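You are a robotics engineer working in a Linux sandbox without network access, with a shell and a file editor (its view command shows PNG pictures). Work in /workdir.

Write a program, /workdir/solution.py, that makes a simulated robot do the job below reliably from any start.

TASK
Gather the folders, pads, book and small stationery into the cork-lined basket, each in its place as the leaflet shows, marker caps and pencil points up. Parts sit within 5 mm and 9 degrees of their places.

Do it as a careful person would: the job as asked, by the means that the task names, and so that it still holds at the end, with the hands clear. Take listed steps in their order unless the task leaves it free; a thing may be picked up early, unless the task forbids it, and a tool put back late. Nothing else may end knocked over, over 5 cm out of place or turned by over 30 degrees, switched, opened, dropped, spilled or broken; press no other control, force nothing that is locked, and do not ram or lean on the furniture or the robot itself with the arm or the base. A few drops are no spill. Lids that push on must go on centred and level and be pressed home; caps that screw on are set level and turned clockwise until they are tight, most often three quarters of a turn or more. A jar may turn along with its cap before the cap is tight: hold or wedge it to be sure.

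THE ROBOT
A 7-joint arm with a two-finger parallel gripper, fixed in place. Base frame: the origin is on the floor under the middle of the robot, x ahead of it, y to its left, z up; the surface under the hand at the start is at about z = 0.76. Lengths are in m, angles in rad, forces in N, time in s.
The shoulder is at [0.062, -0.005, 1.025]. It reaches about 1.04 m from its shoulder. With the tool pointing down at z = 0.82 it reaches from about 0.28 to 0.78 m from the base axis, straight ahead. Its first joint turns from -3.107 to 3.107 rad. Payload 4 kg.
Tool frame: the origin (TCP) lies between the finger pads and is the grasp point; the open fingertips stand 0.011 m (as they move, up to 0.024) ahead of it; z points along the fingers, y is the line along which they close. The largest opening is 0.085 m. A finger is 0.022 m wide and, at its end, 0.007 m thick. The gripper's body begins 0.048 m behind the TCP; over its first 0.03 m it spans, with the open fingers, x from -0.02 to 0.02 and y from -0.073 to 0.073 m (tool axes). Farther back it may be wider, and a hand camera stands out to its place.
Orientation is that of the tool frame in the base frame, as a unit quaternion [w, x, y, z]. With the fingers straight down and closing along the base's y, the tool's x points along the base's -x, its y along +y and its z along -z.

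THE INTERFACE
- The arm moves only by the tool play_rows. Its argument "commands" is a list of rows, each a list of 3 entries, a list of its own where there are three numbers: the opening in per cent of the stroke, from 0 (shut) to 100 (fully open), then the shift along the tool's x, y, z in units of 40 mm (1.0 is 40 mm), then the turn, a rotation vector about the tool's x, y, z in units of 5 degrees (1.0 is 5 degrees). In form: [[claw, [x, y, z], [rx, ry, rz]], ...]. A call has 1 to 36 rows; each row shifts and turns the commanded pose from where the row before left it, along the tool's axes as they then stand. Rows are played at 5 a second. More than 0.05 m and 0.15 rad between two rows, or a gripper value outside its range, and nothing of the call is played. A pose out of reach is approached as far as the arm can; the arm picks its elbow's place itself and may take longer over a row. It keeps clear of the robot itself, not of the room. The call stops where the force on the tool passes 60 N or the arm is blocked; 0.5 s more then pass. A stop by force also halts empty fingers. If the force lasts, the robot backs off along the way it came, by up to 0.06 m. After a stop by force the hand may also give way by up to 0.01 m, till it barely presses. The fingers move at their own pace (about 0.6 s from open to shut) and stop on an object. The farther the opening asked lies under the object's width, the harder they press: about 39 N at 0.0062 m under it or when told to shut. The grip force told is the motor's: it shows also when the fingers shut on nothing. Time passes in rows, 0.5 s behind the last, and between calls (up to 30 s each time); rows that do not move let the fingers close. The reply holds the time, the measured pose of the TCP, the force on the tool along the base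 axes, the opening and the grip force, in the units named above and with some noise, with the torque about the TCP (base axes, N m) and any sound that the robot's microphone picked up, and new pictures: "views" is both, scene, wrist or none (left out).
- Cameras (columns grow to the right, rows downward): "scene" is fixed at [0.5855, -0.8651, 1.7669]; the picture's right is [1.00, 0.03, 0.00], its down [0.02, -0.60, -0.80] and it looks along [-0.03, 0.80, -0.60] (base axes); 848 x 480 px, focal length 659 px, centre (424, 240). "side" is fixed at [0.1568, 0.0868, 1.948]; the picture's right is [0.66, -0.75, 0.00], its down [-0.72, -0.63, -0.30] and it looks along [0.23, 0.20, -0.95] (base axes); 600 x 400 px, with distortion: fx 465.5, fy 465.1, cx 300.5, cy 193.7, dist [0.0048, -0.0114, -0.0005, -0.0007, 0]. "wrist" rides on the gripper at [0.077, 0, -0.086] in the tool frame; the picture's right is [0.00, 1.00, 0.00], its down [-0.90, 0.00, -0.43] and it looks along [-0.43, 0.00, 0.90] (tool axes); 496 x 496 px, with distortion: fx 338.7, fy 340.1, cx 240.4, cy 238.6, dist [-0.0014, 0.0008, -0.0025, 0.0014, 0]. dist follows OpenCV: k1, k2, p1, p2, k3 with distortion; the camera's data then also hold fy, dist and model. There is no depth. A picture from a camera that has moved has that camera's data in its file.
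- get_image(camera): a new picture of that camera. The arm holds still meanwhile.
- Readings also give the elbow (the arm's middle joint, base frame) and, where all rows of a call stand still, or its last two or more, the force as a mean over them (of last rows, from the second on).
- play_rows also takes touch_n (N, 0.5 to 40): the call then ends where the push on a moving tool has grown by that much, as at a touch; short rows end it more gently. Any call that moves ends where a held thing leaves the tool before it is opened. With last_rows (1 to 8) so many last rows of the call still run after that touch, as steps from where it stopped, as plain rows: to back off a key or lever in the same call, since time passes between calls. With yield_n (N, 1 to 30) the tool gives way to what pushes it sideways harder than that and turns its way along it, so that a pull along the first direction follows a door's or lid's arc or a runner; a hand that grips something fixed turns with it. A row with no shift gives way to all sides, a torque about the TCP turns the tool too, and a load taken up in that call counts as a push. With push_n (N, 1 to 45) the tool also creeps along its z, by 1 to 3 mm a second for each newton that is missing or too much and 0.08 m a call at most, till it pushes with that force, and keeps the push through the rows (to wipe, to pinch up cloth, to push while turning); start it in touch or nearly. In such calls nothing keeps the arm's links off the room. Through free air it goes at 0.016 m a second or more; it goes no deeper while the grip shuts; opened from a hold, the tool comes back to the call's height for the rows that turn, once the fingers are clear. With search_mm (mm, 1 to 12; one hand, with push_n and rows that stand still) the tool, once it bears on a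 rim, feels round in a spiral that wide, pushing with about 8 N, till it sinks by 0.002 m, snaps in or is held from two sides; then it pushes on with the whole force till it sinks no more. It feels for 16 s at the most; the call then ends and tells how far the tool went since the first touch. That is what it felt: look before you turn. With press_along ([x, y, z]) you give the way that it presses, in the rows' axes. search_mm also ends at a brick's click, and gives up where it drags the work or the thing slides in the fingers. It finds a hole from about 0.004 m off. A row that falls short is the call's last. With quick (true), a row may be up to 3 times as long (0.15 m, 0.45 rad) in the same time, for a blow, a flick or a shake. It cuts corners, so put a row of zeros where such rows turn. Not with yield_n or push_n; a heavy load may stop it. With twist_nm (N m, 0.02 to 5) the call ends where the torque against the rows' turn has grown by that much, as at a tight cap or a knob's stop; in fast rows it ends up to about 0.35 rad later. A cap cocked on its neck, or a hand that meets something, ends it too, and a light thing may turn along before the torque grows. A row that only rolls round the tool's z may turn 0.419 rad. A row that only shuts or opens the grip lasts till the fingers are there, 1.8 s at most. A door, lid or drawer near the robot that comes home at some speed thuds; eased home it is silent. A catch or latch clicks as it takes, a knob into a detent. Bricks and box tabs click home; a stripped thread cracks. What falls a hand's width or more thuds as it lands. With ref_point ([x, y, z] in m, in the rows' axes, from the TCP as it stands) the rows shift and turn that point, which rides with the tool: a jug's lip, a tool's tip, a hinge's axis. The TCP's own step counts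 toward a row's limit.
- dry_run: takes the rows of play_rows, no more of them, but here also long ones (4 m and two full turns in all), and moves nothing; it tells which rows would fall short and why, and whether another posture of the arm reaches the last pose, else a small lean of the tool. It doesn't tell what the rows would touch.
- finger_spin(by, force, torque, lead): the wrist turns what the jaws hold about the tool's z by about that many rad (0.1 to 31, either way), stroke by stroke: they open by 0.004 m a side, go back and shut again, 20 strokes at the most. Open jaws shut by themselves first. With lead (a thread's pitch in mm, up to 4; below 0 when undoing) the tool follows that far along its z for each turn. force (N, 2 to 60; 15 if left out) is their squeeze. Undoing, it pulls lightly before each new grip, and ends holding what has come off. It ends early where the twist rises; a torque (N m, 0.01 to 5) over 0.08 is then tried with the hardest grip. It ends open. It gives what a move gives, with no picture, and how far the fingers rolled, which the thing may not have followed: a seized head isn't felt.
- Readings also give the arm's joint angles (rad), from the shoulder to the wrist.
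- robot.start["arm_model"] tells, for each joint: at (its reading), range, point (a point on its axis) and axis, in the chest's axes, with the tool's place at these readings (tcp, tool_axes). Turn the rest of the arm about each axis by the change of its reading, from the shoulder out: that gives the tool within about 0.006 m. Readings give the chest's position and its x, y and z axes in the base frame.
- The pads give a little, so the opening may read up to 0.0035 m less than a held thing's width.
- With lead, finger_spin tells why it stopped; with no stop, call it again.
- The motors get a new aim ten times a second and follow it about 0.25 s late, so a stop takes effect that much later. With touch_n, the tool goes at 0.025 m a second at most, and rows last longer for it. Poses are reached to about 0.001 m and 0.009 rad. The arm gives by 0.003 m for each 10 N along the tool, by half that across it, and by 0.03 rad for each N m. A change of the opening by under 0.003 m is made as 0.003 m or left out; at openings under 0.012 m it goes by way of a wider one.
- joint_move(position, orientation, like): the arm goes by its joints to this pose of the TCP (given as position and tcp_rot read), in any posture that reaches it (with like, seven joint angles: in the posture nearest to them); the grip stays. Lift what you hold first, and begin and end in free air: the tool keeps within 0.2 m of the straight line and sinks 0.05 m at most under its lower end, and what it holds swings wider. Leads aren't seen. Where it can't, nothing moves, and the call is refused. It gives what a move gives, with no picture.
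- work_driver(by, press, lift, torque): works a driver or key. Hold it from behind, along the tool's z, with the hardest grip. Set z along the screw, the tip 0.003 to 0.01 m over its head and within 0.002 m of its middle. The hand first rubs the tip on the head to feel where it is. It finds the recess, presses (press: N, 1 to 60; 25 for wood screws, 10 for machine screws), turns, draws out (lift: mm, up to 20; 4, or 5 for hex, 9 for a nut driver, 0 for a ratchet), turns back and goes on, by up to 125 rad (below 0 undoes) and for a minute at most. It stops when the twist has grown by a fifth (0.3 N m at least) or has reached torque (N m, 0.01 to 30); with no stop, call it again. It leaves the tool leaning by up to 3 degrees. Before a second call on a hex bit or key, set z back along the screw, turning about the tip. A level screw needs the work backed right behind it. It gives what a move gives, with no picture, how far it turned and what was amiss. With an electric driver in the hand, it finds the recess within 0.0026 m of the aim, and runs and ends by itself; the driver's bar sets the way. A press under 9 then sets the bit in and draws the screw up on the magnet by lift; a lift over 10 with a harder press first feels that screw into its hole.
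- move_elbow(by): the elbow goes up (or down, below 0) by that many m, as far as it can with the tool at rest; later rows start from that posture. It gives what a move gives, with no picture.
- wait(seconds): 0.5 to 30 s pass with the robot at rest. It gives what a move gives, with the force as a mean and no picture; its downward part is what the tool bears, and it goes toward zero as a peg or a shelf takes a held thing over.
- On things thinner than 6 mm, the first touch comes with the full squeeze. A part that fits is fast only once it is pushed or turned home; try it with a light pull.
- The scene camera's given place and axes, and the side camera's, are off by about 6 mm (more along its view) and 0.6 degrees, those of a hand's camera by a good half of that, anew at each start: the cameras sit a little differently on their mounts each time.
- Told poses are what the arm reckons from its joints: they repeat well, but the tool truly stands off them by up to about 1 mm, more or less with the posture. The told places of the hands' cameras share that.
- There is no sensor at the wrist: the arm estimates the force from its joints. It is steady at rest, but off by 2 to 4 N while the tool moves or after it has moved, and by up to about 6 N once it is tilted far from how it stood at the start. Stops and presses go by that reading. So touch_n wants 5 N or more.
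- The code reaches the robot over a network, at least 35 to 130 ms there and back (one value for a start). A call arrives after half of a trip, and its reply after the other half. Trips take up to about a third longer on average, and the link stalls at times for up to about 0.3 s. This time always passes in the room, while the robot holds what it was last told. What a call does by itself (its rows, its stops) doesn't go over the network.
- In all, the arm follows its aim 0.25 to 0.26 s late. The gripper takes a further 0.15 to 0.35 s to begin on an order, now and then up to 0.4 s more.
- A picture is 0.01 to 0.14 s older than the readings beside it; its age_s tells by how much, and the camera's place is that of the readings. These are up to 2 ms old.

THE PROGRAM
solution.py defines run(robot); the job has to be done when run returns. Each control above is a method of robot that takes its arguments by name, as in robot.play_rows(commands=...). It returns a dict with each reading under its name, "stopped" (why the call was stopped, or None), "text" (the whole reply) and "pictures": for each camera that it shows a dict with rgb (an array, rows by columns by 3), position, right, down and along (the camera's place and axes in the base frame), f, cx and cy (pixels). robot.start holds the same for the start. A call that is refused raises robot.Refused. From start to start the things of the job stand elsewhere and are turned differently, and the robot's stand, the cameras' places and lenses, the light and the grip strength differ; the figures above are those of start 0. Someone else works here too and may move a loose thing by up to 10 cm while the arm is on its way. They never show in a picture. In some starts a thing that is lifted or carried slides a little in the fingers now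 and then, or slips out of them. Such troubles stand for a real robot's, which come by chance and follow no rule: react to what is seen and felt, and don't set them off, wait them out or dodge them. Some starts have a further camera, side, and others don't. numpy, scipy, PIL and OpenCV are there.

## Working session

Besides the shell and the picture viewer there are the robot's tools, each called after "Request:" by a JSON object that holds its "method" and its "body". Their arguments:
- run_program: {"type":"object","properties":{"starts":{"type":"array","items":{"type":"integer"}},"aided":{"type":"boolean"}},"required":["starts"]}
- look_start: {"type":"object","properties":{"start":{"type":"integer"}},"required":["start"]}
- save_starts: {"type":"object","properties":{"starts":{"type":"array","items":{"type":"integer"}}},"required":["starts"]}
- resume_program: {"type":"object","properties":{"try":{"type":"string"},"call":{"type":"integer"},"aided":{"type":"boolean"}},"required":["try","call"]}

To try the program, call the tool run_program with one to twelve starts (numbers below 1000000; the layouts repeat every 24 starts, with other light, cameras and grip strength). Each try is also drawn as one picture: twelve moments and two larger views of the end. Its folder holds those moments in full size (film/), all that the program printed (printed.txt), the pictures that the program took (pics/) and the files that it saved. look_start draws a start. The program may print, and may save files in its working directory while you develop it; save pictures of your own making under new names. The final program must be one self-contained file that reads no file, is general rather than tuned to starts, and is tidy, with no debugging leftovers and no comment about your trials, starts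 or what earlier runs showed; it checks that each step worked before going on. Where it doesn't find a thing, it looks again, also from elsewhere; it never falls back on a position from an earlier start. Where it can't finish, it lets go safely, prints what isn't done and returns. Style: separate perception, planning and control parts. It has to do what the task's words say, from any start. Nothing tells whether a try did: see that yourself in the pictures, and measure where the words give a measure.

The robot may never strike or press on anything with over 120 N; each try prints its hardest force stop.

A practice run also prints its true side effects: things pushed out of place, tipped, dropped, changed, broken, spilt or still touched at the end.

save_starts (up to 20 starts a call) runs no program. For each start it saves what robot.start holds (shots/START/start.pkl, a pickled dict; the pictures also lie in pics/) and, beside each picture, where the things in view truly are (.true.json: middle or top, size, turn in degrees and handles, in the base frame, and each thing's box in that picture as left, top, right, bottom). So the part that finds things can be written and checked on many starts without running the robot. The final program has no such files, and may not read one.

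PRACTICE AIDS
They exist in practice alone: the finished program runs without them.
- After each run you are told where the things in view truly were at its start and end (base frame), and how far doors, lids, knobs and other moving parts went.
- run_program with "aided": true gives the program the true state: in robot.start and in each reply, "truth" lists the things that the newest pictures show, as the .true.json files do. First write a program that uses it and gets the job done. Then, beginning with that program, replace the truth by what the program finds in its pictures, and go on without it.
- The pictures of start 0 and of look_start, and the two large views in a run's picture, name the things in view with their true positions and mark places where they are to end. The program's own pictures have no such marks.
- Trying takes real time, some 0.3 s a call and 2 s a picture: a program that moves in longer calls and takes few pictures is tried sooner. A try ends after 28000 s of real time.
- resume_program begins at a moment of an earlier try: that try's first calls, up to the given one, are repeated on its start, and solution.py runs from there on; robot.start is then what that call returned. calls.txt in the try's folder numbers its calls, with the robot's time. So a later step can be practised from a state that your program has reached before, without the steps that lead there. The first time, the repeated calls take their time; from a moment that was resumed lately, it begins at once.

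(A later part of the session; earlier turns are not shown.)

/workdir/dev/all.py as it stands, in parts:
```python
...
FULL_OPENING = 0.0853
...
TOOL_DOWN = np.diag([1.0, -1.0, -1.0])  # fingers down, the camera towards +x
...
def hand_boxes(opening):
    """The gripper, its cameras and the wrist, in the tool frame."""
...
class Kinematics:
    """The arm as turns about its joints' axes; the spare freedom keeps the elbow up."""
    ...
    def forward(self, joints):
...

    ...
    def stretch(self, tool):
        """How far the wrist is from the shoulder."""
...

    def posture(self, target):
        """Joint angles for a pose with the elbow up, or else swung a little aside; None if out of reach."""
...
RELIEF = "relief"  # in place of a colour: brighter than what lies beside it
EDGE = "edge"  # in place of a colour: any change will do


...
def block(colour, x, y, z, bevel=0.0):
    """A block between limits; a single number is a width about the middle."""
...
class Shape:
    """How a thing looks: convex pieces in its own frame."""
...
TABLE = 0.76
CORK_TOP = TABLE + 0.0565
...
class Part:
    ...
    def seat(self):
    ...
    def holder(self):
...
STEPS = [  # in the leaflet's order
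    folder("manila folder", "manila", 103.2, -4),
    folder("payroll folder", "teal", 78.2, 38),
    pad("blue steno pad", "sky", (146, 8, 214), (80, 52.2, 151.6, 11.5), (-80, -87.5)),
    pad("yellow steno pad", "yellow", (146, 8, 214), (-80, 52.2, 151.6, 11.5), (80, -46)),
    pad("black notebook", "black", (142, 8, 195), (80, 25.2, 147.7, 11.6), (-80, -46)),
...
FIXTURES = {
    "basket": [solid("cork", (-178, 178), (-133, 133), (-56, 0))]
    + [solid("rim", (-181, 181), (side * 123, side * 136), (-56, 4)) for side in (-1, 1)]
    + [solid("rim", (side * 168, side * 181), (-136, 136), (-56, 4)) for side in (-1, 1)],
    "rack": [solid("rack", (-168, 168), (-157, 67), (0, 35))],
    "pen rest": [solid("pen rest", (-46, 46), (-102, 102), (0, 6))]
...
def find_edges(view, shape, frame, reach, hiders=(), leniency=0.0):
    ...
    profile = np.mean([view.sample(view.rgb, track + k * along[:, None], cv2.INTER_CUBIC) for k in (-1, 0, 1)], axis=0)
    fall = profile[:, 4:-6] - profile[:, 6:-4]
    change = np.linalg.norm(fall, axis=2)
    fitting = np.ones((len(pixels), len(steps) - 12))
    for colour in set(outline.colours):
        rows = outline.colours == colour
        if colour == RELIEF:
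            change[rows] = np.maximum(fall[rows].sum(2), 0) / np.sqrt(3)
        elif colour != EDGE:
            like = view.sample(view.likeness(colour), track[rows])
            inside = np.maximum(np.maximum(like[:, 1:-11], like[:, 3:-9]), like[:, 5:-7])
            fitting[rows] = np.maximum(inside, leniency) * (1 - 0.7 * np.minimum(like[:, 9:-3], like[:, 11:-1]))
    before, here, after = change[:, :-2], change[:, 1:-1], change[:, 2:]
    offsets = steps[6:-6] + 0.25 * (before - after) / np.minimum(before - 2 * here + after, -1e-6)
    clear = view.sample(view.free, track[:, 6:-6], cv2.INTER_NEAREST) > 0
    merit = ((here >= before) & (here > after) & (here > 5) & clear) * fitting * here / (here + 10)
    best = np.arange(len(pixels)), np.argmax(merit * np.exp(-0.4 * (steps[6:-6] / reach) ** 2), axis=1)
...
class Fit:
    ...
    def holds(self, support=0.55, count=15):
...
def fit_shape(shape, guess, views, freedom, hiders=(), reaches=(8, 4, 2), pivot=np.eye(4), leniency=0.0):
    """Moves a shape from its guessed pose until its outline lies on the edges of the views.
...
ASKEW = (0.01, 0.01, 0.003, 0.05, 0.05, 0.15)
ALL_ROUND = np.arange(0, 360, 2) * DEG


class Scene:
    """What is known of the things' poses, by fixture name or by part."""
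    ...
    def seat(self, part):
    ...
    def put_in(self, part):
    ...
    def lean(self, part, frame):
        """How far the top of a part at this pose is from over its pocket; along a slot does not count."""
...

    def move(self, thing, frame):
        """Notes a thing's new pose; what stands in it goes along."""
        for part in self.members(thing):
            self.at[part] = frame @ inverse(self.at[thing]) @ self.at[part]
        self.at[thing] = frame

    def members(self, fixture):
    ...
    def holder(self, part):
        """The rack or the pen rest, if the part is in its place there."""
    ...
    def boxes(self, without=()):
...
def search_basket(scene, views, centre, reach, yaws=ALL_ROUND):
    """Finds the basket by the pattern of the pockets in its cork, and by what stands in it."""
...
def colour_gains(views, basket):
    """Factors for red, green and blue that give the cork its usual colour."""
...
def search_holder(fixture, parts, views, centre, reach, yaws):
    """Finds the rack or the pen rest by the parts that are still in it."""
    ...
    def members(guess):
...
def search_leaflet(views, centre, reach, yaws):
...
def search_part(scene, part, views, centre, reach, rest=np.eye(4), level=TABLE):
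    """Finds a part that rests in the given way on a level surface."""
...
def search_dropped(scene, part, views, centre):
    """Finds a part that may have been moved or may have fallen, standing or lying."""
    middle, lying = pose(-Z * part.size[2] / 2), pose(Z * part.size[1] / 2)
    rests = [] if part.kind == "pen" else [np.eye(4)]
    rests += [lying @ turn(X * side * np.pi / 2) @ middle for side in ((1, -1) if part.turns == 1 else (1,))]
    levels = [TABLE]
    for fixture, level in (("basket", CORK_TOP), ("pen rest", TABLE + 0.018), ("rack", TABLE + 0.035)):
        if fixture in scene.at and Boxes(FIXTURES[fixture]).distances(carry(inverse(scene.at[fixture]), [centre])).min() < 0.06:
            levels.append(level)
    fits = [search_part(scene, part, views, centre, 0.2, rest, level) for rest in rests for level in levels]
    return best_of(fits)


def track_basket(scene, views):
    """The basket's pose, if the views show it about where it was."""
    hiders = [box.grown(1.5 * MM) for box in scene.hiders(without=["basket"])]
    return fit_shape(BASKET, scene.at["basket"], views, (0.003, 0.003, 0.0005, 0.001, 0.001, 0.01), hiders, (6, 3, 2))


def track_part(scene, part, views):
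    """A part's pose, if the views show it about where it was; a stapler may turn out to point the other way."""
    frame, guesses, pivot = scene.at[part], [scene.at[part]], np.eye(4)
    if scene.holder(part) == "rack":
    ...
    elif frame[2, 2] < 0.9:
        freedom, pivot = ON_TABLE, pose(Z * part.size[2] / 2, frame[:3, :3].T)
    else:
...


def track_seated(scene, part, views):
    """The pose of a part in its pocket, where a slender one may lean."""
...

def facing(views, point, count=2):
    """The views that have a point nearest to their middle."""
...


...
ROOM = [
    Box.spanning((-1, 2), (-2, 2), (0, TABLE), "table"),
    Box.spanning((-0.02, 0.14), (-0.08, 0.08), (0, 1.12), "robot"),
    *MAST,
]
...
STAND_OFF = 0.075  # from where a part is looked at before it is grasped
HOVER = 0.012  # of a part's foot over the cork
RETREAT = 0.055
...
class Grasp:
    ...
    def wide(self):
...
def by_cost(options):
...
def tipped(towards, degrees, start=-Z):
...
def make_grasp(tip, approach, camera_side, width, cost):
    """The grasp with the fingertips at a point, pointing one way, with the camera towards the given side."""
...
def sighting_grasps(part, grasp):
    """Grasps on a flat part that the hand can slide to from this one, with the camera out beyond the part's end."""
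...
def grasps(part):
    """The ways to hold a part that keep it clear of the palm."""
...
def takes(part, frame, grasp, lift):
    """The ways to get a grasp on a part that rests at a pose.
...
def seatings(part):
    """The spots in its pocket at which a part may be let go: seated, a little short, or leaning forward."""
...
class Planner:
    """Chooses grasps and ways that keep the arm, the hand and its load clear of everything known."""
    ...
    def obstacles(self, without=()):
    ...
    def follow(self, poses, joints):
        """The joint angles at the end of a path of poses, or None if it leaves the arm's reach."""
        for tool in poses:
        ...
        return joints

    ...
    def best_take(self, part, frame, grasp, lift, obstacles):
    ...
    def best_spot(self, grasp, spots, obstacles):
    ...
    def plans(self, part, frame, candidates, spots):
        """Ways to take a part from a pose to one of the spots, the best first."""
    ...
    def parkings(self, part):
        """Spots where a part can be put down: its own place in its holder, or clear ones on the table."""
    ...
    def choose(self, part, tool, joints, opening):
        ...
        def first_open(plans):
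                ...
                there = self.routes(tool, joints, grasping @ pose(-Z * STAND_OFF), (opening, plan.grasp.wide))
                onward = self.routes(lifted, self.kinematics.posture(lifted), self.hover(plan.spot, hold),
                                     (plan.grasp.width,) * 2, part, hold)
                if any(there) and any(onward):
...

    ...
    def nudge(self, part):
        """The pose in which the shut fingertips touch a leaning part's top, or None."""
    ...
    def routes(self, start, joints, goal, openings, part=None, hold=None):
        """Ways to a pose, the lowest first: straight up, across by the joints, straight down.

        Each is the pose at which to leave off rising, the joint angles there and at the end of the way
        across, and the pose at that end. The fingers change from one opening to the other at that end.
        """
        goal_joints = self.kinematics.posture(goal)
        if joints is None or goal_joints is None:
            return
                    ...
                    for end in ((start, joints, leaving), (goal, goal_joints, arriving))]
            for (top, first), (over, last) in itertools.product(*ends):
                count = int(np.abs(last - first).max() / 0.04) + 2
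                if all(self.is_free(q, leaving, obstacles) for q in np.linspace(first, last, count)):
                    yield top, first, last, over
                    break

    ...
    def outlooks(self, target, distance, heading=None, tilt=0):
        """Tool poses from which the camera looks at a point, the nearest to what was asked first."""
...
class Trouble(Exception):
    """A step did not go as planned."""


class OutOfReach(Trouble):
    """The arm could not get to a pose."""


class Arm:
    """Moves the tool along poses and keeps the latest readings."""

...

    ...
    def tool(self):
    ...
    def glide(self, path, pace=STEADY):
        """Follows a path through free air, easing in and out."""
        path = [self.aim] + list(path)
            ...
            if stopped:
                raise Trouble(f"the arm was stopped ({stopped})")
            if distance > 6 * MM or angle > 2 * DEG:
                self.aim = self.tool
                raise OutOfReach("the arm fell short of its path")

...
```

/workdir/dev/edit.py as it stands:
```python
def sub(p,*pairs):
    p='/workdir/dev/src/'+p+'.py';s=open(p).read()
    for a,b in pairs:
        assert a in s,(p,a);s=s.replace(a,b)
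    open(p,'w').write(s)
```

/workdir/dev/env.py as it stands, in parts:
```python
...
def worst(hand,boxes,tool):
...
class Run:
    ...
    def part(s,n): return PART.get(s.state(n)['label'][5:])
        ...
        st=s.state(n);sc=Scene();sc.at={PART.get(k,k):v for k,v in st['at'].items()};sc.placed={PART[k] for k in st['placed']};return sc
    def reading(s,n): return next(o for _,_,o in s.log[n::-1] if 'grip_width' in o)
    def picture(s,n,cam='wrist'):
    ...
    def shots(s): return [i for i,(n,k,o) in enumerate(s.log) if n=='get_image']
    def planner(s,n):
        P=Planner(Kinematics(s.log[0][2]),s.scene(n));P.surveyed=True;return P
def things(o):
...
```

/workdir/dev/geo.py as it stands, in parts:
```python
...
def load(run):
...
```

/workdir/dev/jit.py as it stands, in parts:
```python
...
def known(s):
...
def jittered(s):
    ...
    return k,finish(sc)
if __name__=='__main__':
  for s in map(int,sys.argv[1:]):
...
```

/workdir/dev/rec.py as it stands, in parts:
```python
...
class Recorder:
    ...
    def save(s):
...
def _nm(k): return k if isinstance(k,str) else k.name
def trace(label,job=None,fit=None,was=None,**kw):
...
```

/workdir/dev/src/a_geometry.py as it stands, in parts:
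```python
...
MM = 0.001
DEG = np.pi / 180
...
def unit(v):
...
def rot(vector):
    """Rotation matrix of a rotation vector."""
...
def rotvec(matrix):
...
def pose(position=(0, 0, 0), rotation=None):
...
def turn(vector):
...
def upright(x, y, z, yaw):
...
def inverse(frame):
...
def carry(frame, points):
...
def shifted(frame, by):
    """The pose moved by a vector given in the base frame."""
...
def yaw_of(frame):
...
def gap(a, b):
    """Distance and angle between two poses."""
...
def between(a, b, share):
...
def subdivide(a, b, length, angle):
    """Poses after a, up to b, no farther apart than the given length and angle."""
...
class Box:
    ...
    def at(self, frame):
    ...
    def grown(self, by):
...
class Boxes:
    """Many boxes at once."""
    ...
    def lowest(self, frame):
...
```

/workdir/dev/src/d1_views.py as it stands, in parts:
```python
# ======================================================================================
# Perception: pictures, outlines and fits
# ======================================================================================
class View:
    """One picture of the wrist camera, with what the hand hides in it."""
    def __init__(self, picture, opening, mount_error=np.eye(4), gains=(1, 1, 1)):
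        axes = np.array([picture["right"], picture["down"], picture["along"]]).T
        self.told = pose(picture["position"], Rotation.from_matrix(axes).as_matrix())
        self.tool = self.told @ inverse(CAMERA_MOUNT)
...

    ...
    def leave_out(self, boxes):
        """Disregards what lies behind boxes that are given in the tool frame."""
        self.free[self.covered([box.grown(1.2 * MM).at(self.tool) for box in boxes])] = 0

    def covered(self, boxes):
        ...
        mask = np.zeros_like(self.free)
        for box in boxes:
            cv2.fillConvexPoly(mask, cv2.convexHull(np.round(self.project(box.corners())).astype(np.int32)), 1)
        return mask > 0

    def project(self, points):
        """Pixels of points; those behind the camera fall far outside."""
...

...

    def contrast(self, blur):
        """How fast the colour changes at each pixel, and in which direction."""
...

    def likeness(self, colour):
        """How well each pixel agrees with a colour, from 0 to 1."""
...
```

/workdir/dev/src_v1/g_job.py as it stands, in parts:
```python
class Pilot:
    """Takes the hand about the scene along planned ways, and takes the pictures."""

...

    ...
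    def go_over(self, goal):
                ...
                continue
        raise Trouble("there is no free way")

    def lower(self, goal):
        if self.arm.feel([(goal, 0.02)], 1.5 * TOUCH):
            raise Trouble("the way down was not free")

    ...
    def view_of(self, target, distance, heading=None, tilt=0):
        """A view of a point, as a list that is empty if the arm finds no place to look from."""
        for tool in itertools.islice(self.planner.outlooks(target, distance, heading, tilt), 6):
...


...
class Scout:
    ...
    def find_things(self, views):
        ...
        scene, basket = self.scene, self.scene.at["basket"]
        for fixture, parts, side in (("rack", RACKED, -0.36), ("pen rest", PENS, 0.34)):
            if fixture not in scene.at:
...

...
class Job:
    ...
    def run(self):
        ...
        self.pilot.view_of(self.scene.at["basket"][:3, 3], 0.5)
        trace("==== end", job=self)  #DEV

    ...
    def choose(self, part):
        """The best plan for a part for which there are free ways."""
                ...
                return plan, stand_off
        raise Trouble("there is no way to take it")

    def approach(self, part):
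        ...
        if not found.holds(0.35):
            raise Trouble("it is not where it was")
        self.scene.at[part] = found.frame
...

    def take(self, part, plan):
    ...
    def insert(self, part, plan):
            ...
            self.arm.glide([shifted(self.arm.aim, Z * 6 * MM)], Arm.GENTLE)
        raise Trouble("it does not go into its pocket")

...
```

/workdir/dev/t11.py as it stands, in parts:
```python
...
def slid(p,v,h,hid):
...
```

```bash
cd /workdir/dev && python3 - <<'E'
from edit import sub
sub('e_planning',("cost = abs(tilt - 5) / 15 + (0.024 - bite) * 200 + (side < 0)","cost = abs(tilt - 5) / 15 + (0.024 - bite) * 300 + (side < 0)"))
E
cat > t15.py <<'E'
from jit import *
def upto(s,name):
    k,sc=known(s) if s<100 else jittered(s);P=Planner(k,sc)
    for p in STEPS:
        if p.name==name: return k,sc,P,p
        sc.put_in(p)
if __name__=='__main__':
    k,sc,P,p=upto(int(sys.argv[1]),sys.argv[2]);ob=P.obstacles([p]);bx=ROOM+sc.boxes([p]);B=sc.at['basket']
    for g in by_cost(grasps(p))[:int(sys.argv[3])]:
        lift=P.LIFTS[sc.holder(p)];t=P.best_take(p,sc.at[p],g,lift,ob);s=P.best_spot(g,seatings(p),ob);T=sc.at[p]@by_cost(takes(p,sc.at[p],g,lift))[0].tool
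        print('%.1f'%g.cost,g.tool[:3,2].round(2),g.tool[:3,0].round(1),'x%.0f'%(g.tool[0,3]*1000),'take',t and '%.1f'%t.cost,worst(hand_boxes(g.wide),bx,T),'str %.2f'%k.stretch(T),k.posture(T) is not None,'| spot',s and '%.1f'%s.cost,worst(hand_boxes(g.ajar),bx,B@p.seat@g.tool))
E
python3 t15.py 3 "battery pack" 20; python3 t15.py 9 "manila folder" 45 | awk 'NR%3==0'
```

```text
0.0 [ 0.    0.5  -0.87] [ 0.  -0.9 -0.5] x0 take None -45.6 camera/red notebook str 0.55 True | spot 0.2 4.1 pad/cork
0.3 [ 0.    0.42 -0.91] [ 0.  -0.9 -0.4] x0 take None -47.1 camera/red notebook str 0.55 True | spot 0.2 4.2 pad/cork
0.3 [ 0.    0.57 -0.82] [ 0.  -0.8 -0.6] x0 take None -45.3 camera/yellow steno pad str 0.55 True | spot 1.2 4.1 pad/cork
0.7 [ 0.    0.34 -0.94] [ 0.  -0.9 -0.3] x0 take None -47.0 camera/red notebook str 0.55 True | spot 0.2 4.2 pad/cork
0.7 [ 0.    0.64 -0.77] [ 0.  -0.8 -0.6] x0 take None -46.5 camera/yellow steno pad str 0.56 True | spot 5.5 4.0 pad/cork
1.0 [ 0.    0.26 -0.97] [ 0.  -1.  -0.3] x0 take None -38.6 camera/yellow steno pad str 0.55 True | spot 4.0 1.8 plug/red notebook
1.0 [ 0.    0.71 -0.71] [ 0.  -0.7 -0.7] x0 take None -47.5 camera/yellow steno pad str 0.56 True | spot None 3.9 pad/cork
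1.0 [ 0.    0.5  -0.87] [0.  0.9 0.5] x0 take None -37.9 wrist/red notebook str 0.55 True | spot 5.0 -5.6 camera/black notebook
1.3 [ 0.    0.77 -0.64] [ 0.  -0.6 -0.8] x0 take None -54.2 wrist/yellow steno pad str 0.57 True | spot None 3.8 pad/cork
1.3 [ 0.    0.42 -0.91] [0.  0.9 0.4] x0 take None -28.2 wrist/yellow steno pad str 0.55 True | spot 4.6 -14.3 camera/black notebook
1.3 [ 0.    0.57 -0.82] [0.  0.8 0.6] x0 take None -37.9 wrist/red notebook str 0.55 True | spot 1.3 3.6 camera/black notebook
1.7 [ 0.    0.34 -0.94] [0.  0.9 0.3] x0 take None -16.8 wrist/yellow steno pad str 0.55 True | spot 6.0 -19.1 camera/black notebook
1.7 [ 0.    0.64 -0.77] [0.  0.8 0.6] x0 take None -37.9 wrist/red notebook str 0.56 True | spot 2.4 4.0 pad/cork
1.7 [ 0.    0.82 -0.57] [ 0.  -0.6 -0.8] x0 take None -54.2 wrist/yellow steno pad str 0.57 True | spot None -2.5 camera/rim
2.0 [ 0.    0.87 -0.5 ] [ 0.  -0.5 -0.9] x0 take None -54.2 wrist/yellow steno pad str 0.58 True | spot None -9.6 camera/rim
2.0 [ 0.    0.26 -0.97] [0.  1.  0.3] x0 take None -4.2 plug/red notebook str 0.55 True | spot 8.2 -15.5 camera/blue steno pad
2.0 [ 0.    0.71 -0.71] [0.  0.7 0.7] x0 take None -45.2 wrist/yellow steno pad str 0.56 True | spot None 3.9 pad/cork
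2.3 [ 0.    0.77 -0.64] [0.  0.6 0.8] x0 take None -54.2 wrist/yellow steno pad str 0.57 True | spot None 3.8 pad/cork
2.7 [ 0.    0.82 -0.57] [0.  0.6 0.8] x0 take None -54.2 wrist/yellow steno pad str 0.57 True | spot None 3.7 pad/cork
3.0 [ 0.    0.87 -0.5 ] [0.  0.5 0.9] x0 take None -54.2 wrist/yellow steno pad str 0.58 True | spot None 3.7 pad/cork
1.0 [-0.17 -0.   -0.98] [ 1.   0.  -0.2] x2 take None 11.8 finger/payroll folder str 0.75 False | spot None 30.0 /
1.3 [-0.17 -0.   -0.98] [-1.   0.   0.2] x2 take None 11.8 finger/payroll folder str 0.75 False | spot None 30.0 /
2.0 [ 0.17  0.   -0.98] [-1.   0.  -0.2] x-2 take 0.0 11.8 finger/payroll folder str 0.67 True | spot None 30.0 /
2.1 [ 0.17  0.   -0.98] [1.  0.  0.2] x-3 take 0.0 15.6 finger/payroll folder str 0.68 True | spot None 30.0 /
2.7 [ 0.34  0.   -0.94] [-0.9  0.  -0.3] x-4 take 0.5 9.6 finger/payroll folder str 0.63 True | spot None 30.0 /
2.8 [ 0.34  0.   -0.94] [0.9 0.  0.3] x-5 take 0.5 13.4 finger/payroll folder str 0.63 True | spot None 30.0 /
3.3 [ 0.5   0.   -0.87] [-0.9  0.  -0.5] x-6 take 0.5 6.0 finger/payroll folder str 0.59 True | spot None 30.0 /
3.5 [ 0.5   0.   -0.87] [0.9 0.  0.5] x-8 take 0.5 10.6 finger/payroll folder str 0.59 True | spot None 30.0 /
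3.8 [ 0.17  0.   -0.98] [-1.   0.  -0.2] x-3 take 0.0 15.6 finger/payroll folder str 0.68 True | spot None 30.0 /
4.1 [ 0.64  0.   -0.77] [0.8 0.  0.6] x-10 take 0.5 6.3 finger/payroll folder str 0.55 True | spot None 30.0 /
4.3 [ 0.  0. -1.] [1. 0. 0.] x40 take None 13.5 finger/payroll folder str 0.74 False | spot None 30.0 /
4.3 [ 0.17  0.   -0.98] [1.  0.  0.2] x-42 take 0.5 11.8 finger/payroll folder str 0.65 True | spot None 30.0 /
4.6 [-0. -0. -1.] [-1.  0.  0.] x0 take None 20.5 finger/payroll folder str 0.72 True | spot None 30.0 /
5.0 [ 0.5   0.   -0.87] [0.9 0.  0.5] x-9 take 0.5 13.8 finger/payroll folder str 0.59 True | spot None 30.0 /
5.0 [ 0.34  0.   -0.94] [0.9 0.  0.3] x36 take 0.7 9.6 finger/payroll folder str 0.66 True | spot None 30.0 /
```

```bash
cd /workdir/dev && python3 - <<'E'
from edit import sub
sub('e_planning',("itertools.product((1, -1), range(-40, 41, 10), (0.024, 0.018, 0.013), (0, 0.04","itertools.product((1, -1), range(-50, 51, 10), (0.024, 0.018, 0.013), (0, 0.04"),
('''    """By the blister's sides, in front of the card."""
''','''    """By the blister's sides, in front of the card; or else across blister and card, from one side."""
'''),
('''abs(tilt - 30) / 15 + (side > 0))
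''','''abs(tilt - 30) / 15 + (side > 0))
    for end, side, tilt in itertools.product((-1, 1), (-1, 1), (45, 55, 65)):
        tip = X * end * 0.012 + Z * (0.034 + 0.011 * np.sin(tilt * DEG))
        yield make_grasp(tip, tipped(-end * X, tilt), -side * end * X, part.size[1], 2 + tilt / 45 + (side < 0))
'''))
E
python3 jit.py 3 | tail -16 | head -4; python3 jit.py 3 9; cp -r /workdir/dev/src /tmp/src_bak
nohup python3 jit.py $(seq 100 2 130) > /tmp/ja.txt 2>&1 &
nohup python3 jit.py $(seq 101 2 131) > /tmp/jb.txt 2>&1 &
sleep 5
```

```text
battery pack 9.1 (g4.0 t5.1 s0.0) tilt 45 tip x-12 bite 68 short -29 lean 0.1 2s
battery pack 1.7 (g0.7 t0.8 s0.2) tilt 20 tip x0 bite 75 short 0 lean 0.0 0s
book 3.7 (g0.3 t0.0 s3.4) tilt 10 tip x2 bite 24 short 15 lean 0.0 1s
left pencil 2.1 (g2.0 t0.1 s0.0) tilt 85 tip x7 bite 68 short 0 lean 0.0 1s
3 26s DETOUR battery pack 9.1 (g4.0 t5.1 s0.0) 2s; battery pack 1.7 (g0.7 t0.8 s0.2); yellow stapler 12.2 (g5.7 t1.9 s4.7)
9 42s manila folder 11.6 (g5.7 t0.5 s5.5)
```

```bash
cd /workdir && cat > dev/src/f_control.py <<'E'
# ======================================================================================
# Control
# ======================================================================================

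TOUCH = 8.0  # newtons


class Trouble(Exception):
    """A step did not go as planned."""


class OutOfReach(Trouble):
    """The arm could not get to a pose."""


class Arm:
    """Moves the tool along poses and keeps the latest readings."""

    ROWS_A_CALL = 36
    ROW_SHIFT, ROW_TURN = 0.04, 5 * DEG
    STEADY, GENTLE, CREEP = (0.025, 0.075), (0.007, 0.03), (0.0015, 0.01)  # length and angle of a row

    def __init__(self, robot):
        self.robot = robot
        self.kinematics = Kinematics(robot.start)
        self.reading = robot.start
        self.aim = self.tool
        self.claw = 100.0
        self.holding = False

    @property
    def tool(self):
        w, x, y, z = self.reading["tcp_rot"]
        return pose(self.reading["position"], Rotation.from_quat([x, y, z, w]).as_matrix())

    @property
    def joints(self):
        return np.array(self.reading["joint angles"])

    @property
    def opening(self):
        return self.reading["grip_width"]

    def note(self, reading, aim):
        """Takes in the reply to a move. Returns why the arm stopped early, or None."""
        self.reading = reading
        self.aim = self.tool if reading["stopped"] else aim
        if self.holding and (self.opening < 2.5 * MM or "left the tool" in (reading["stopped"] or "")):
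            self.holding = False
            raise Trouble("it slipped from the fingers")
        return reading["stopped"]

    def play(self, poses, **options):
        """Plays one call's worth of poses and a row at rest."""
        rows, last = [], self.aim
        for following in poses + poses[-1:]:
            step = inverse(last) @ following
            rows.append([self.claw, (step[:3, 3] / self.ROW_SHIFT).tolist(), (rotvec(step) / self.ROW_TURN).tolist()])
            last = following
        return self.note(self.robot.play_rows(commands=rows, **options), last)

    def glide(self, path, pace=STEADY):
        """Follows a path through free air, easing in and out."""
        path = [self.aim] + list(path)
        spans = [max(np.divide(gap(a, b), pace)) for a, b in zip(path, path[1:])]
        marks = np.r_[0, np.cumsum(spans)]
        if marks[-1] < 0.01:
            return
        calls = int(np.ceil(marks[-1] / (self.ROWS_A_CALL - 4)))
        share = marks[-1] / calls
        count = int(np.ceil(share)) + 2
        speeds = np.minimum(np.minimum(np.arange(count) + 1, count - np.arange(count)) / 3, 1)
        for call in range(calls):
            poses = []
            for mark in share * (call + np.cumsum(speeds) / speeds.sum()):
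                k = min(np.searchsorted(marks, mark, side="right") - 1, len(spans) - 1)
                poses.append(between(path[k], path[k + 1], min(1, (mark - marks[k]) / max(spans[k], 1e-9))))
            if self.play(poses):
                raise Trouble("the arm was stopped")
            distance, angle = gap(self.tool, self.aim)
            if distance > 6 * MM or angle > 2 * DEG:
                self.aim = self.tool
                raise OutOfReach("the arm fell short of its path")

    def shift(self, by, pace=GENTLE):
        self.glide([shifted(self.aim, by)], pace)

    def back_off(self, length):
        self.glide([self.aim @ pose(-Z * length)], self.GENTLE)

    def feel(self, legs, touch=TOUCH):
        """Follows (pose, row length) legs until the tool meets something, and tells whether it did."""
        poses, batch = [], self.ROWS_A_CALL - 1
        for end, length in legs:
            poses += subdivide(poses[-1] if poses else self.aim, end, length, self.GENTLE[1])
        return any(self.play(poses[first:first + batch], touch_n=touch) for first in range(0, len(poses), batch))

    def swing(self, first, last):
        """Goes from one posture to another by the joints, or along the same way by rows where that is refused."""
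        stages = np.linspace(first, last, int(np.abs(last - first)[:6].max() / 0.8) + 2)
        for before, after in zip(stages, stages[1:]):
            target = self.kinematics.forward(after)
            x, y, z, w = Rotation.from_matrix(target[:3, :3]).as_quat()
            try:
                reply = self.robot.joint_move(position=target[:3, 3].tolist(), orientation=[w, x, y, z], like=after.tolist())
            except self.robot.Refused:
                self.glide([self.kinematics.forward(joints) for joints in np.linspace(before, after, 25)[1:]])
            else:
                if self.note(reply, target):
                    raise Trouble("the arm was stopped")

    def set_opening(self, opening):
        claw = float(np.clip(100 * opening / FULL_OPENING, 0, 100))
        self.holding = False
        if claw != self.claw:
            self.claw = claw
            self.play([self.aim])

    def grip(self, width):
        """Shuts the fingers and tells whether they hold something that wide."""
        self.set_opening(0)
        self.holding = abs(self.opening - width) < min(4.5 * MM, width / 2)
        return self.holding

    def picture(self):
        return self.robot.get_image(camera="wrist")["pictures"]["wrist"]


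class Pilot:
    """Takes the hand about the scene along planned ways, and takes the pictures."""

    def __init__(self, arm, planner):
        self.arm, self.planner = arm, planner
        self.mount, self.gains = np.eye(4), (1, 1, 1)
        self.load = self.hold = None  # the part in the hand, and its pose in the tool frame

    def look(self):
        view = View(self.arm.picture(), self.arm.opening, self.mount, self.gains)
        if self.load:
            view.leave_out([body.grown(2 * MM).at(self.hold) for body in self.load.bodies])
        self.arm.aim = view.tool
        return view

    def ways(self, goal, opening=None):
        openings = (self.arm.opening, self.arm.opening if opening is None else opening)
        return self.planner.routes(self.arm.aim, self.arm.joints, goal, openings, self.load, self.hold)

    def go_over(self, goal, opening=None):
        """Goes to where the way down to a pose begins, and sets the fingers there."""
        for tried in range(4):
            for top, first, last in itertools.islice(self.ways(goal, opening), tried, tried + 1):
                try:
                    self.arm.glide([top])
                    self.arm.swing(first, last)
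                except OutOfReach:
                    trace("NOTE out of reach")  #DEV
                    continue
                if opening is not None:
                    self.arm.set_opening(opening)
                return
        raise Trouble("there is no free way")

    def lower(self, goal):
        if gap(self.arm.aim, goal)[0] > 0.5 * MM and self.arm.feel([(goal, 0.02)], 1.5 * TOUCH):
            self.arm.shift(Z * 0.02)
            raise Trouble("the way down was not free")

    def go(self, goal, opening=None):
        self.go_over(goal, opening)
        self.lower(goal)

    def view_of(self, target, distance, heading=None, tilt=0):
        """A view of a point, as a list that is empty if the arm finds no place to look from."""
        opening = None if self.load else FULL_OPENING
        for tool in itertools.islice(self.planner.outlooks(target, distance, heading, tilt), 6):
            if any(self.ways(tool, opening)):
                self.go(tool, opening)
                return [self.look()]
        return []


E
cat > dev/src/g_scout.py <<'E'
class Scout:
    """Goes looking for things and notes them in the scene."""

    SURVEY = [(-0.38, 0.02), (-0.12, -0.18), (0.17, -0.18), (0.44, -0.15), (0.38, 0.1)]  # in the basket's frame
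    WIDER_SURVEY = [(-0.35, -0.2), (0.6, -0.05), (0.3, -0.3), (-0.45, 0.2), (0.05, 0.25), (0.0, -0.3)]

    def __init__(self, pilot, scene):
        self.pilot, self.scene = pilot, scene

    def find_basket(self):
        for azimuth in np.array([20, -20, 55, 0, 40, -50, 85]) * DEG:
            centre = rot(Z * azimuth) @ X * 0.55 + Z * CORK_TOP
            views = self.pilot.view_of(centre, 0.5)
            found = search_basket(self.scene, views, centre, 0.25) if views else None
            if found and found.holds(0.75, 200) and self.calibrate(views, found.frame):
                return
        raise Trouble("the basket was not found")

    def calibrate(self, views, basket):
        """Learns the camera's mount and colour cast from views round the basket."""
        middle = basket[:3, 3]
        azimuth = np.arctan2(middle[1], middle[0])
        for roll in np.array([-90, 0, 90]) * DEG:
            tool = pose((*middle[:2], TABLE + 0.31), rot(Z * (azimuth + roll)) @ TOOL_DOWN)
            if any(self.pilot.ways(tool)):
                self.pilot.go(tool)
                views.append(self.pilot.look())
        views += self.pilot.view_of(middle, 0.4, azimuth + np.pi, 35)
        mount, found = calibrate(views, basket)
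        trace("calibrate", mount=np.r_[mount[:3, 3], rotvec(mount)] * 1000, fit=found)  #DEV
        if found.holds(0.75):
            self.pilot.mount, self.pilot.gains = mount, colour_gains(views, found.frame)
            self.scene.at["basket"] = found.frame
        return found.holds(0.75)

    def survey(self, wanted):
        """Looks over the table, and farther afield if need be, until the wanted things are all found."""
        scene, views = self.scene, []
        for spots in [self.SURVEY] + [[spot] for spot in self.WIDER_SURVEY]:
            for spot in spots:
                views += self.pilot.view_of(carry(scene.at["basket"], (*spot, 0)), 0.45)
            wanted = [thing for thing in wanted if not (views and self.find(thing, views))]
            if not wanted:
                break
        return not wanted

    def find(self, thing, views):
        """Searches views of the table for a thing, and tells whether it was found."""
        scene, basket = self.scene, self.scene.at["basket"]
        if thing == "leaflet":
            found = search_leaflet(views, carry(basket, (0.35, 0.2, 0)), 0.25, yaw_of(basket) + np.arange(-50, 51, 3) * DEG)
            good, parts = found.holds(0.7), []
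        elif thing in FIXTURES:
            centre, parts = carry(basket, X * (-0.36 if thing == "rack" else 0.34)), [p for p in STEPS if p.holder == thing]
            found = search_holder(thing, parts, facing(views, centre), centre, 0.25, yaw_of(basket) + np.arange(30, 151, 2) * DEG)
            good = found.holds(0.4)
        else:
            found = search_part(scene, thing, views, carry(basket, (0.1, -0.1, 0)), 0.55)
            good, parts = found.holds(0.4, 40), []
        trace(_nm(thing), fit=found)  #DEV
        if good:
            scene.at.update({thing: found.frame} | {part: found.frame @ part.home for part in parts})
        return good

    def find_again(self, part):
        """Looks for a part round where it was last known: in its pocket, in its holder, then anywhere."""
        scene, views = self.scene, []
        if part in scene.at:
            centre = carry(scene.at[part], part.middle)
            if np.linalg.norm((centre - scene.seat(part)[:3, 3])[:2]) < 0.025 and self.inspect(part):
                scene.placed.add(part)
                return
            for aside in ((0.06, 0.06, 0), (-0.06, -0.06, 0), (0.1, -0.1, 0), (-0.1, 0.1, 0)):
                views += self.pilot.view_of(centre + aside, 0.36)
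                if len(views) > 1 and (self.find_in_holder(part, views) or self.find_loose(part, views, centre)):
                    return
        if part.kind != "small" or not self.survey([part]):
            raise Trouble("it was not found")

    def find_in_holder(self, part, views):
        scene, holder = self.scene, self.scene.holder(part)
        if holder is None:
            return False
        yaws = yaw_of(scene.at[holder]) + np.arange(-50, 51, 2) * DEG
        found = search_holder(holder, scene.members(holder), views, scene.at[holder][:3, 3], 0.15, yaws)
        trace(holder, fit=found, was=scene.at[holder])  #DEV
        if found.holds(0.45, 50) and max(np.divide(gap(found.frame, scene.at[holder]), (5 * MM, 2 * DEG))) > 1:
            scene.move(holder, found.frame)
        found = track_part(scene, part, views)
        trace(part.name, fit=found, was=scene.at[part])  #DEV
        if found.holds(0.45):
            scene.at[part] = found.frame
        return found.holds(0.45)

    def find_loose(self, part, views, centre):
        found = search_dropped(self.scene, part, views, centre)
        trace(part.name, fit=found, was=self.scene.at[part])  #DEV
        if found.holds(0.5, 40):
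            self.scene.at[part] = found.frame
        return found.holds(0.5, 40)

    def sees_basket(self):
        """Tells whether the basket is about where it was, for all that the camera shows from here."""
        scene = self.scene
        found = track_basket(scene, [self.pilot.look()])
        trace("basket", fit=found, was=scene.at["basket"])  #DEV
        if found.count < 100:
            return True
        if found.support < 0.45 or max(np.divide(gap(found.frame, scene.at["basket"]), (4 * MM, 1.5 * DEG))) > 1:
            return False
        scene.move("basket", between(scene.at["basket"], found.frame, found.count / (found.count + 300)))
        return True

    def find_basket_again(self):
        """Looks for the basket round where it was, and returns how far it has moved."""
        scene, basket, views = self.scene, self.scene.at["basket"], []
        for aside in ((0.06, -0.08, 0), (-0.06, -0.08, 0), (0.15, 0, 0), (-0.15, 0, 0)):
            views += self.pilot.view_of(carry(basket, aside), 0.48)
            if len(views) > 1:
                found = search_basket(scene, views, basket[:3, 3], 0.15, yaw_of(basket) + np.arange(-50, 51, 2) * DEG)
                trace("basket", fit=found, was=basket)  #DEV
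                if found.holds(0.7, 80):
                    scene.move("basket", shifted(found.frame, Z * (basket[2, 3] - found.frame[2, 3])))
                    return gap(basket, scene.at["basket"])[0]
        raise Trouble("the basket was not found again")

    def view_from_front(self, target, distance, aside, tilt):
        return self.pilot.view_of(target, distance, yaw_of(self.scene.at["basket"]) + (90 + aside) * DEG, -tilt)

    def overview(self):
        points = carry(self.scene.at["basket"], [(x, -0.02, 0.06) for x in (-0.07, 0.07)])
        return [view for point in points for view in self.view_from_front(point, 0.34, 0, 10)]

    def inspect(self, part):
        """Looks closely at a part's pocket, and tells whether the part is in it."""
        scene, views = self.scene, []
        top = carry(scene.seat(part), Z * part.size[2])
        for aside, tilt in ((35, 20), (-35, 20), (0, 0)):
            views += self.view_from_front(top, 0.26, aside, tilt)
            if len(views) > 1:
                found = track_seated(scene, part, views)
                trace("inspect", fit=found, part=part.name, lean=scene.at["basket"][:3, :3].T @ scene.lean(part, found.frame) * 1000)  #DEV
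                if found.holds(0.45):
                    scene.at[part] = found.frame if scene.leans(part, found.frame) else scene.seat(part)
                    return True
        return False


E
cat > dev/src/h_handler.py <<'E'
class Handler:
    """Takes the parts up and sets them down, checking each step."""

    NEAR = 0.035  # from where the last look is taken before a grasp

    def __init__(self, pilot, scout):
        self.pilot, self.scout = pilot, scout
        self.arm, self.planner, self.scene = pilot.arm, pilot.planner, scout.scene
        self.plan = None

    def fetch(self, part, sure):
        """Takes a part up. When it has only just been found, a poor sight of it is no reason to stop."""
        if not any(self.approach(part, sure) for _ in range(3)):
            raise Trouble("it does not stay where it is seen")
        tool = self.scene.at[part] @ self.plan.take.tool
        if self.arm.feel([(tool, 3 * MM)]) or not self.arm.grip(self.plan.grasp.width):
            self.arm.set_opening(self.plan.grasp.wide)
            self.arm.glide([tool @ pose(-Z * STAND_OFF)], Arm.GENTLE)
            raise Trouble("the fingers did not get hold of it")
        trace("grip", width=self.arm.opening * 1000, want=self.plan.grasp.width * 1000)  #DEV
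        self.pilot.load, self.pilot.hold = part, inverse(self.plan.grasp.tool)
        fault("lift", self, part)  #DEV
        self.arm.glide([shifted(tool, Z * self.plan.take.lift)], Arm.GENTLE)

    def approach(self, part, sure):
        """Brings the open hand close to a part, looking on the way. Tells whether the plan still stands."""
        arm, scene = self.arm, self.scene
        self.plan = plan = self.planner.choose(part, arm.aim, arm.joints, arm.opening)
        if plan is None:
            raise Trouble("there is no way to take it")
        trace("plan", cost=plan.cost, final=plan.spot.final, short=(plan.spot.frame[2, 3] + part.depth) * 1000, lean=np.degrees(np.arccos(min(1, plan.spot.frame[2, 2]))))  #DEV
        stand_off = scene.at[part] @ plan.take.tool @ pose(-Z * STAND_OFF)
        self.pilot.go(stand_off, plan.grasp.wide)
        for near in (False, True):
            blocked = near and arm.feel([(scene.at[part] @ plan.take.tool @ pose(-Z * self.NEAR), 6 * MM)])
            found = track_part(scene, part, [self.pilot.look()])
            trace("near" if near else "track", fit=found, was=scene.at[part])  #DEV
            seen = found.holds(0.33)
            moved = seen and max(np.divide(gap(found.frame, scene.at[part]), (8 * MM, 8 * DEG))) > 1
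            if blocked or (not sure and (not seen or (moved and part.holder))):
                arm.glide([stand_off], Arm.GENTLE)
                raise Trouble("it is not where it was")
            if seen:
                scene.at[part] = found.frame
            if moved:
                arm.glide([stand_off], Arm.GENTLE)
                return False
        arm.glide([scene.at[part] @ plan.take.tool @ pose(-Z * self.NEAR)], Arm.GENTLE)
        return True

    def hover(self):
        return self.planner.hover(self.plan.spot, self.pilot.hold)

    def deliver(self, part):
        """Takes the held part to the planned spot and lets it go there."""
        if not self.plan.spot.final:
            self.set_down(part)
            return
        self.bring(part)
        for _ in range(3 if part.kind == "flat" else 0):
            if self.insert():
                break
            self.square_up(part)
        else:
            if not any(self.insert(aside) for aside in self.feelers(part)):
                raise Trouble("it does not go into its pocket")
        self.let_go()
        self.scene.put_in(part)

    def bring(self, part):
        """Brings the held part over its pocket, looking out for the basket on the way."""
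        for sure in (False, True):
            self.pilot.go_over(self.hover())
            if self.scout.sees_basket() or sure:
                self.pilot.lower(self.hover())
                if self.scout.sees_basket() or sure:
                    return
            trace("NOTE basket doubted")  #DEV
            self.scout.find_basket_again()
            self.choose_spot(part, seatings(part))

    def choose_spot(self, part, spots):
        spot = self.planner.best_spot(self.plan.grasp, spots, self.planner.obstacles(without=[part]))
        if spot is None:
            raise Trouble("there is no way to set it down")
        self.plan.spot = spot

    def feelers(self, part):
        """Offsets at which to try a pocket; most lie along the pads, where the part may have slid."""
        across = unit(self.hover()[:3, 1] * [1, 1, 0])
        along = np.cross(across, Z)
        steps = [(0, 0), (2, 0), (-2, 0), (0, 1.5), (0, -1.5), (4.5, 0), (-4.5, 0)]
        return [(a * along + b * across) * MM for a, b in steps[:1 if part.kind == "flat" else None]]

    def insert(self, aside=0 * Z):
        """Lowers the held part into its pocket and tells whether it went in; if not, it is lifted again."""
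        arm, over = self.arm, shifted(self.hover(), aside)
        depth = self.plan.spot.rise - HOVER - 0.3 * MM

        def sunk_by(length):
            return shifted(over, -Z * (HOVER + length))

        def sunk():
            return over[2, 3] - HOVER - arm.tool[2, 3]

        arm.glide([over], Arm.GENTLE)
        fault("insert", self, self.pilot.load)  #DEV
        stopped = arm.feel([(sunk_by(-5 * MM), 3 * MM), (sunk_by(3 * MM), MM), (sunk_by(depth), 2 * MM)])
        if stopped and 8 * MM < sunk() < depth - 3 * MM:
            arm.shift(Z * 1.5 * MM)
            stopped = arm.feel([(sunk_by(depth), 1.5 * MM)])
        trace("insert", aside=aside * 1000, sunk=sunk() * 1000, of=depth * 1000, stopped=stopped)  #DEV
        if stopped and sunk() < max(3 * MM, depth - 0.012):
            arm.glide([over], Arm.GENTLE)
            return False
        return True

    def square_up(self, part):
        """Stands a folder or pad that has turned in the fingers on the cork before its slot, and takes it afresh."""
        arm, pilot = self.arm, self.pilot
        standing = self.scene.at["basket"] @ pose((part.mouth[0], part.mouth[1] - part.mouth[3] / 2 - 8 * MM, 0))
        plan = next(self.planner.plans(part, standing, sighting_grasps(part, self.plan.grasp), seatings(part)), None)
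        if plan is None:
            raise Trouble("it does not go into its slot")
        tool = standing @ inverse(pilot.hold)
        arm.shift(Z * 0.015)
        arm.glide([shifted(tool, Z * (HOVER + 0.015))], Arm.GENTLE)
        arm.feel([(shifted(tool, Z * HOVER), 3 * MM), (tool, 1.5 * MM)], 2 * TOUCH)
        trace("stand", short=(arm.tool[2, 3] - tool[2, 3]) * 1000)  #DEV
        arm.set_opening(plan.grasp.ajar)
        arm.glide([shifted(tool, Z * 0.5 * MM), standing @ plan.grasp.tool], Arm.GENTLE)
        if not arm.grip(plan.grasp.width):
            raise Trouble("the fingers did not get hold of it")
        pilot.load = None
        slide = slide_of(part, pilot.look(), standing)
        trace("NOTE squared", slide=slide * 1000)  #DEV
        pilot.load, pilot.hold, self.plan = part, inverse(plan.grasp.tool) @ pose(X * slide), plan
        arm.shift(Z * HOVER)

    def set_down(self, part):
        """Puts the held part down at the planned spot outside the basket."""
        over = self.hover()
        self.pilot.go(over)
        self.arm.feel([(shifted(over, -Z * self.plan.spot.rise), 1.5 * MM)], 6)
        self.let_go()
        self.scene.at[part] = self.scene.at["basket"] @ self.plan.spot.frame

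    def put_aside(self, part):
        self.choose_spot(part, self.planner.parkings(part))
        self.set_down(part)

    def let_go(self):
        self.arm.set_opening(self.plan.grasp.ajar)
        self.pilot.load = self.pilot.hold = None
        self.arm.back_off(RETREAT)

    def note_drop(self, part):
        """After a slip: notes where the part should have come down, and takes the hand away."""
        scene, fallen = self.scene, self.arm.tool @ self.pilot.hold
        if np.linalg.norm((fallen - scene.at[part])[:2, 3]) > 0.03:
            scene.at[part] = shifted(fallen, Z * (TABLE - Boxes(part.bodies).lowest(fallen)))
        self.let_go()

    def abandon(self, part):
        """Frees the hand of a part that cannot be stowed: on a clear spot, or else straight down."""
        try:
            self.put_aside(part)
        except Trouble:
            if self.arm.holding:
                self.arm.feel([(shifted(self.arm.aim, Z * (TABLE - self.arm.aim[2, 3])), 3 * MM)], 6)
            if self.pilot.load:
                self.note_drop(part)

    def straighten(self, part):
        """Sets a leaning part upright by drawing its top along under the shut fingertips."""
        arm, touch = self.arm, self.planner.nudge(part)
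        if touch is None:
            raise Trouble("there is no way to set it upright")
        self.pilot.go(shifted(touch, Z * 0.025), 0)
        met = arm.feel([(shifted(touch, Z * 7 * MM), 4 * MM), (shifted(touch, -Z * 4 * MM), 0.7 * MM)], 6)
        trace("NOTE nudge", part=part.name, met=met, at=(arm.tool[2, 3] - touch[2, 3]) * 1000)  #DEV
        arm.shift(-self.scene.lean(part, self.scene.at[part]) - Z * 0.5 * MM, Arm.CREEP)
        arm.shift(Z * 6 * MM, Arm.CREEP)
        arm.shift(Z * 0.025)


E
git mv 2>/dev/null; rm dev/src/g_job.py dev/src/d4_grip.py; cat > dev/src/i_job.py <<'E'
# ======================================================================================
# The job
# ======================================================================================


class Job:
    """Stows the parts in the leaflet's order and sees to it that they stay as they should."""

    ATTEMPTS = 6

    def __init__(self, robot):
        self.arm, self.scene = Arm(robot), Scene()
        self.pilot = Pilot(self.arm, Planner(self.arm.kinematics, self.scene))
        self.scout = Scout(self.pilot, self.scene)
        self.handler = Handler(self.pilot, self.scout)
        self.troubles = {}  # for each part that is amiss, what went wrong last

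    def run(self):
        self.explore()
        for part in STEPS:
            self.stow(part)
        for _ in range(3):
            trace("==== review", job=self)  #DEV
            for part in [part for part in STEPS if part not in self.scene.placed]:
                self.stow(part)
            if self.review(STEPS, self.scout.overview()):
                break
        trace("==== end", job=self)  #DEV

    def explore(self):
        scene = self.scene
        self.arm.shift(Z * max(0.01, TABLE + 0.39 - self.arm.aim[2, 3]), Arm.STEADY)
        self.scout.find_basket()
        self.scout.survey(["rack", "pen rest", "leaflet"] + [part for part in STEPS if part.kind == "small"])
        if "rack" not in scene.at:
            raise Trouble("the rack was not found")
        scene.ground = Delaunay([frame[:2, 3] for frame in scene.at.values()])

    def stow(self, part):
        """Gets one part into its pocket, mending what goes wrong on the way."""
        for _ in range(self.ATTEMPTS):
            trace("==== " + part.name, job=self)  #DEV
            try:
                sure = (part in self.troubles or part not in self.scene.at) and self.recover(part)
                self.troubles.pop(part, None)
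                if part not in self.scene.placed:
                    if not self.pilot.load:
                        self.handler.fetch(part, sure)
                    self.handler.deliver(part)
                if part in self.scene.placed:
                    near = [other for other in STEPS if other.kind == "flat"] if part.kind == "flat" else [part]
                    self.review(near, [self.pilot.look()], straighten=part.kind == "flat")
                if part in self.scene.placed:
                    return
            except Trouble as trouble:
                trace("TROUBLE", why=trouble)  #DEV
                self.arm.robot.get_image(camera="scene")  #DEV
                self.troubles[part] = trouble
        if self.pilot.load:
            self.handler.abandon(part)

    def recover(self, part):
        """Gets back to a known state after trouble. Tells whether the part has just been found."""
        if self.pilot.load and not self.arm.holding:
            self.handler.note_drop(part)
        if not self.pilot.load:
            self.scout.find_again(part)
            return True
        if self.scout.find_basket_again() > 3 * MM or part.kind == "flat":
            self.handler.choose_spot(part, seatings(part))
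        else:
            self.handler.put_aside(part)
        return False

    def review(self, parts, views, straighten=True):
        """Checks those of the parts that are in the basket, more closely where the views leave a doubt.

        Tells whether all was well without the hand's doing anything.
        """
        scene, well = self.scene, len(self.scene.placed) == len(STEPS)
        for part in [part for part in parts if part in scene.placed]:
            found = track_seated(scene, part, views)
            trace("seated", fit=found, part=part.name, lean=scene.at["basket"][:3, :3].T @ scene.lean(part, found.frame) * 1000)  #DEV
            if not found.holds(0.5) or (straighten and scene.leans(part, found.frame, 0.7)):
                try:
                    well &= self.settle(part, straighten)
                except Trouble as trouble:
                    trace("TROUBLE", why=trouble)  #DEV
                    self.troubles[part], well = trouble, False
        return well

    def settle(self, part, straighten):
        """Makes sure that a part is in its pocket and sets it upright. Tells whether it needed nothing."""
        for nudges in range(4):
            if not self.scout.inspect(part):
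                self.scene.placed.remove(part)
                raise Trouble("it is not seen in its pocket")
            if not (straighten and self.scene.leans(part, self.scene.at[part])):
                self.troubles.pop(part, None)
                return nudges == 0
            self.handler.straighten(part)
        raise Trouble("it does not stay upright")

    def report(self):
        for part in STEPS:
            if part not in self.scene.placed or part in self.troubles:
                print(f"Not done: the {part.name} ({self.troubles.get(part, 'its turn did not come')}).")


def run(robot):
    robot = Recorder(robot)  #DEV
    job = Job(robot)
    try:
        job.run()
    except Trouble as trouble:
        print(f"Stopped: {trouble}.")
    finally:  #DEV
        robot.save()  #DEV
    job.report()
E
cat > /tmp/ed.py <<'E'
import sys;sys.path.insert(0,'/workdir/dev')
from edit import sub
sub('e_planning',("""        Each is the pose at which to leave off rising, the joint angles there and at the end of the way
        across, and the pose at that end. The fingers change from one opening to the other at that end.
        \"\"\"
        goal_joints = self.kinematics.posture(goal)
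""","""        Each is the pose at which to leave off rising, and the joint angles there and at the end of the way
        across. The fingers change from one opening to the other at that end.
        \"\"\"
        if self.follow([start], joints) is None:
            joints = self.kinematics.posture(start)
        goal_joints = self.kinematics.posture(goal)
"""),("for (top, first), (over, last) in","for (top, first), (_, last) in"),("yield top, first, last, over","yield top, first, last"),
("self.routes(lifted, self.kinematics.posture(lifted), self.hover(plan.spot, hold),\n                                     (plan.grasp.width,) * 2, part, hold)","self.routes(lifted, None, self.hover(plan.spot, hold), (plan.grasp.width,) * 2, part, hold)"))
sub('d3_scene',("""    def move(self, thing, frame):""","""    def leans(self, part, frame, strictness=1.0):
        return part.kind in ("flat", "pen") and np.linalg.norm(self.lean(part, frame)) > MOST_LEAN * strictness

    def move(self, thing, frame):"""),
("ALL_ROUND = np.arange(0, 360, 2) * DEG\n","ALL_ROUND = np.arange(0, 360, 2) * DEG\nMOST_LEAN = 7 * MM  # at a part's top; its middle is then less than 4 mm from its place\n"),
("(0.003, 0.003, 0.0005, 0.001, 0.001, 0.01), hiders","(0.003, 0.003, 1e-5, 1e-5, 1e-5, 0.01), hiders"),
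("""    middle, lying = pose(-Z * part.size[2] / 2), pose(Z * part.size[1] / 2)
    rests = [] if part.kind == "pen" else [np.eye(4)]
    rests += [lying @ turn(X * side * np.pi / 2) @ middle for side in ((1, -1) if part.turns == 1 else (1,))]
""","""    lying = [pose(Z * part.size[1] / 2) @ turn(X * side * np.pi / 2) @ pose(-part.middle) for side in (1, -1)]
    rests = {"flat": [], "pen": lying[:1]}.get(part.kind, [np.eye(4)] + lying[:2 if part.turns == 1 else 1])
"""),
("pose(Z * part.size[2] / 2, frame[:3, :3].T)","pose(part.middle, frame[:3, :3].T)"),
("def facing(views",'''def slide_of(part, view, frame):
    """How far a gripped folder or pad that stands square is from this pose, along its width."""
    width, thickness, height = part.size / MM
    shape = part.shape if len(part.shape.pieces) == 1 else Shape(block("paper", width, thickness - 0.3, (0, height)))
    freedom, top = (0.002, 0.0005, 0.0005, 0.003, 0.002, 0.003), pose(Z * part.size[2])
    fits = [fit_shape(shape, frame @ pose(X * shift), [view], freedom, (), (5, 2.5, 1.5), top, 0.3)
            for shift in np.arange(-20, 21, 2) * MM]
    return (inverse(frame) @ max(fits, key=lambda fit: fit.support).frame @ top)[0, 3]


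def facing(views'''))
s=open('/workdir/dev/src/d1_views.py').read()
a=s.index('    def contrast');b=s.index('    def likeness');s=s[:a]+s[b:]
a=s.index('        self.free[self.covered');b=s.index('    def project')
s=s[:a]+'''        for box in boxes:
            corners = self.project(box.grown(1.2 * MM).at(self.tool).corners())
            cv2.fillConvexPoly(self.free, cv2.convexHull(np.round(corners).astype(np.int32)), 0)

'''+s[b:]
open('/workdir/dev/src/d1_views.py','w').write(s)
sub('c1_shapes',('EDGE = "edge"  # in place of a colour: any change will do\n',''))
sub('d2_fits',("        elif colour != EDGE:","        else:"))
E
python3 /tmp/ed.py; cat >> dev/rec.py <<'E'

FAULTS={}
def fault(where,h,part):
    f=FAULTS.get((where,part.name))
    if f: FAULTS[where,part.name]=f[1:];trace('NOTE fault '+where);f[0](h,part)
E
sed -i 's/    def planner(s,n):/    def planner(s,n):  # ground set below/; s/P=Planner(Kinematics(s.log\[0\]\[2\]),s.scene(n));P.surveyed=True;return P/P=Planner(Kinematics(s.log[0][2]),s.scene(n));P.scene.ground=Delaunay([f[:2,3] for f in s.snap[s.marks[0]]["at"].values()]);return P/' dev/env.py
python3 dev/build.py && python3 -c "import solution"; cat /tmp/ja.txt /tmp/jb.txt
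```

```text
100 28s 
102 35s DETOUR red stapler 7.9 (g3.1 t4.8 s0.0) 8s; red stapler 7.2 (g2.4 t0.0 s4.8)
101 26s 
103 24s battery pack 10.2 (g2.0 t0.0 s8.2)
```

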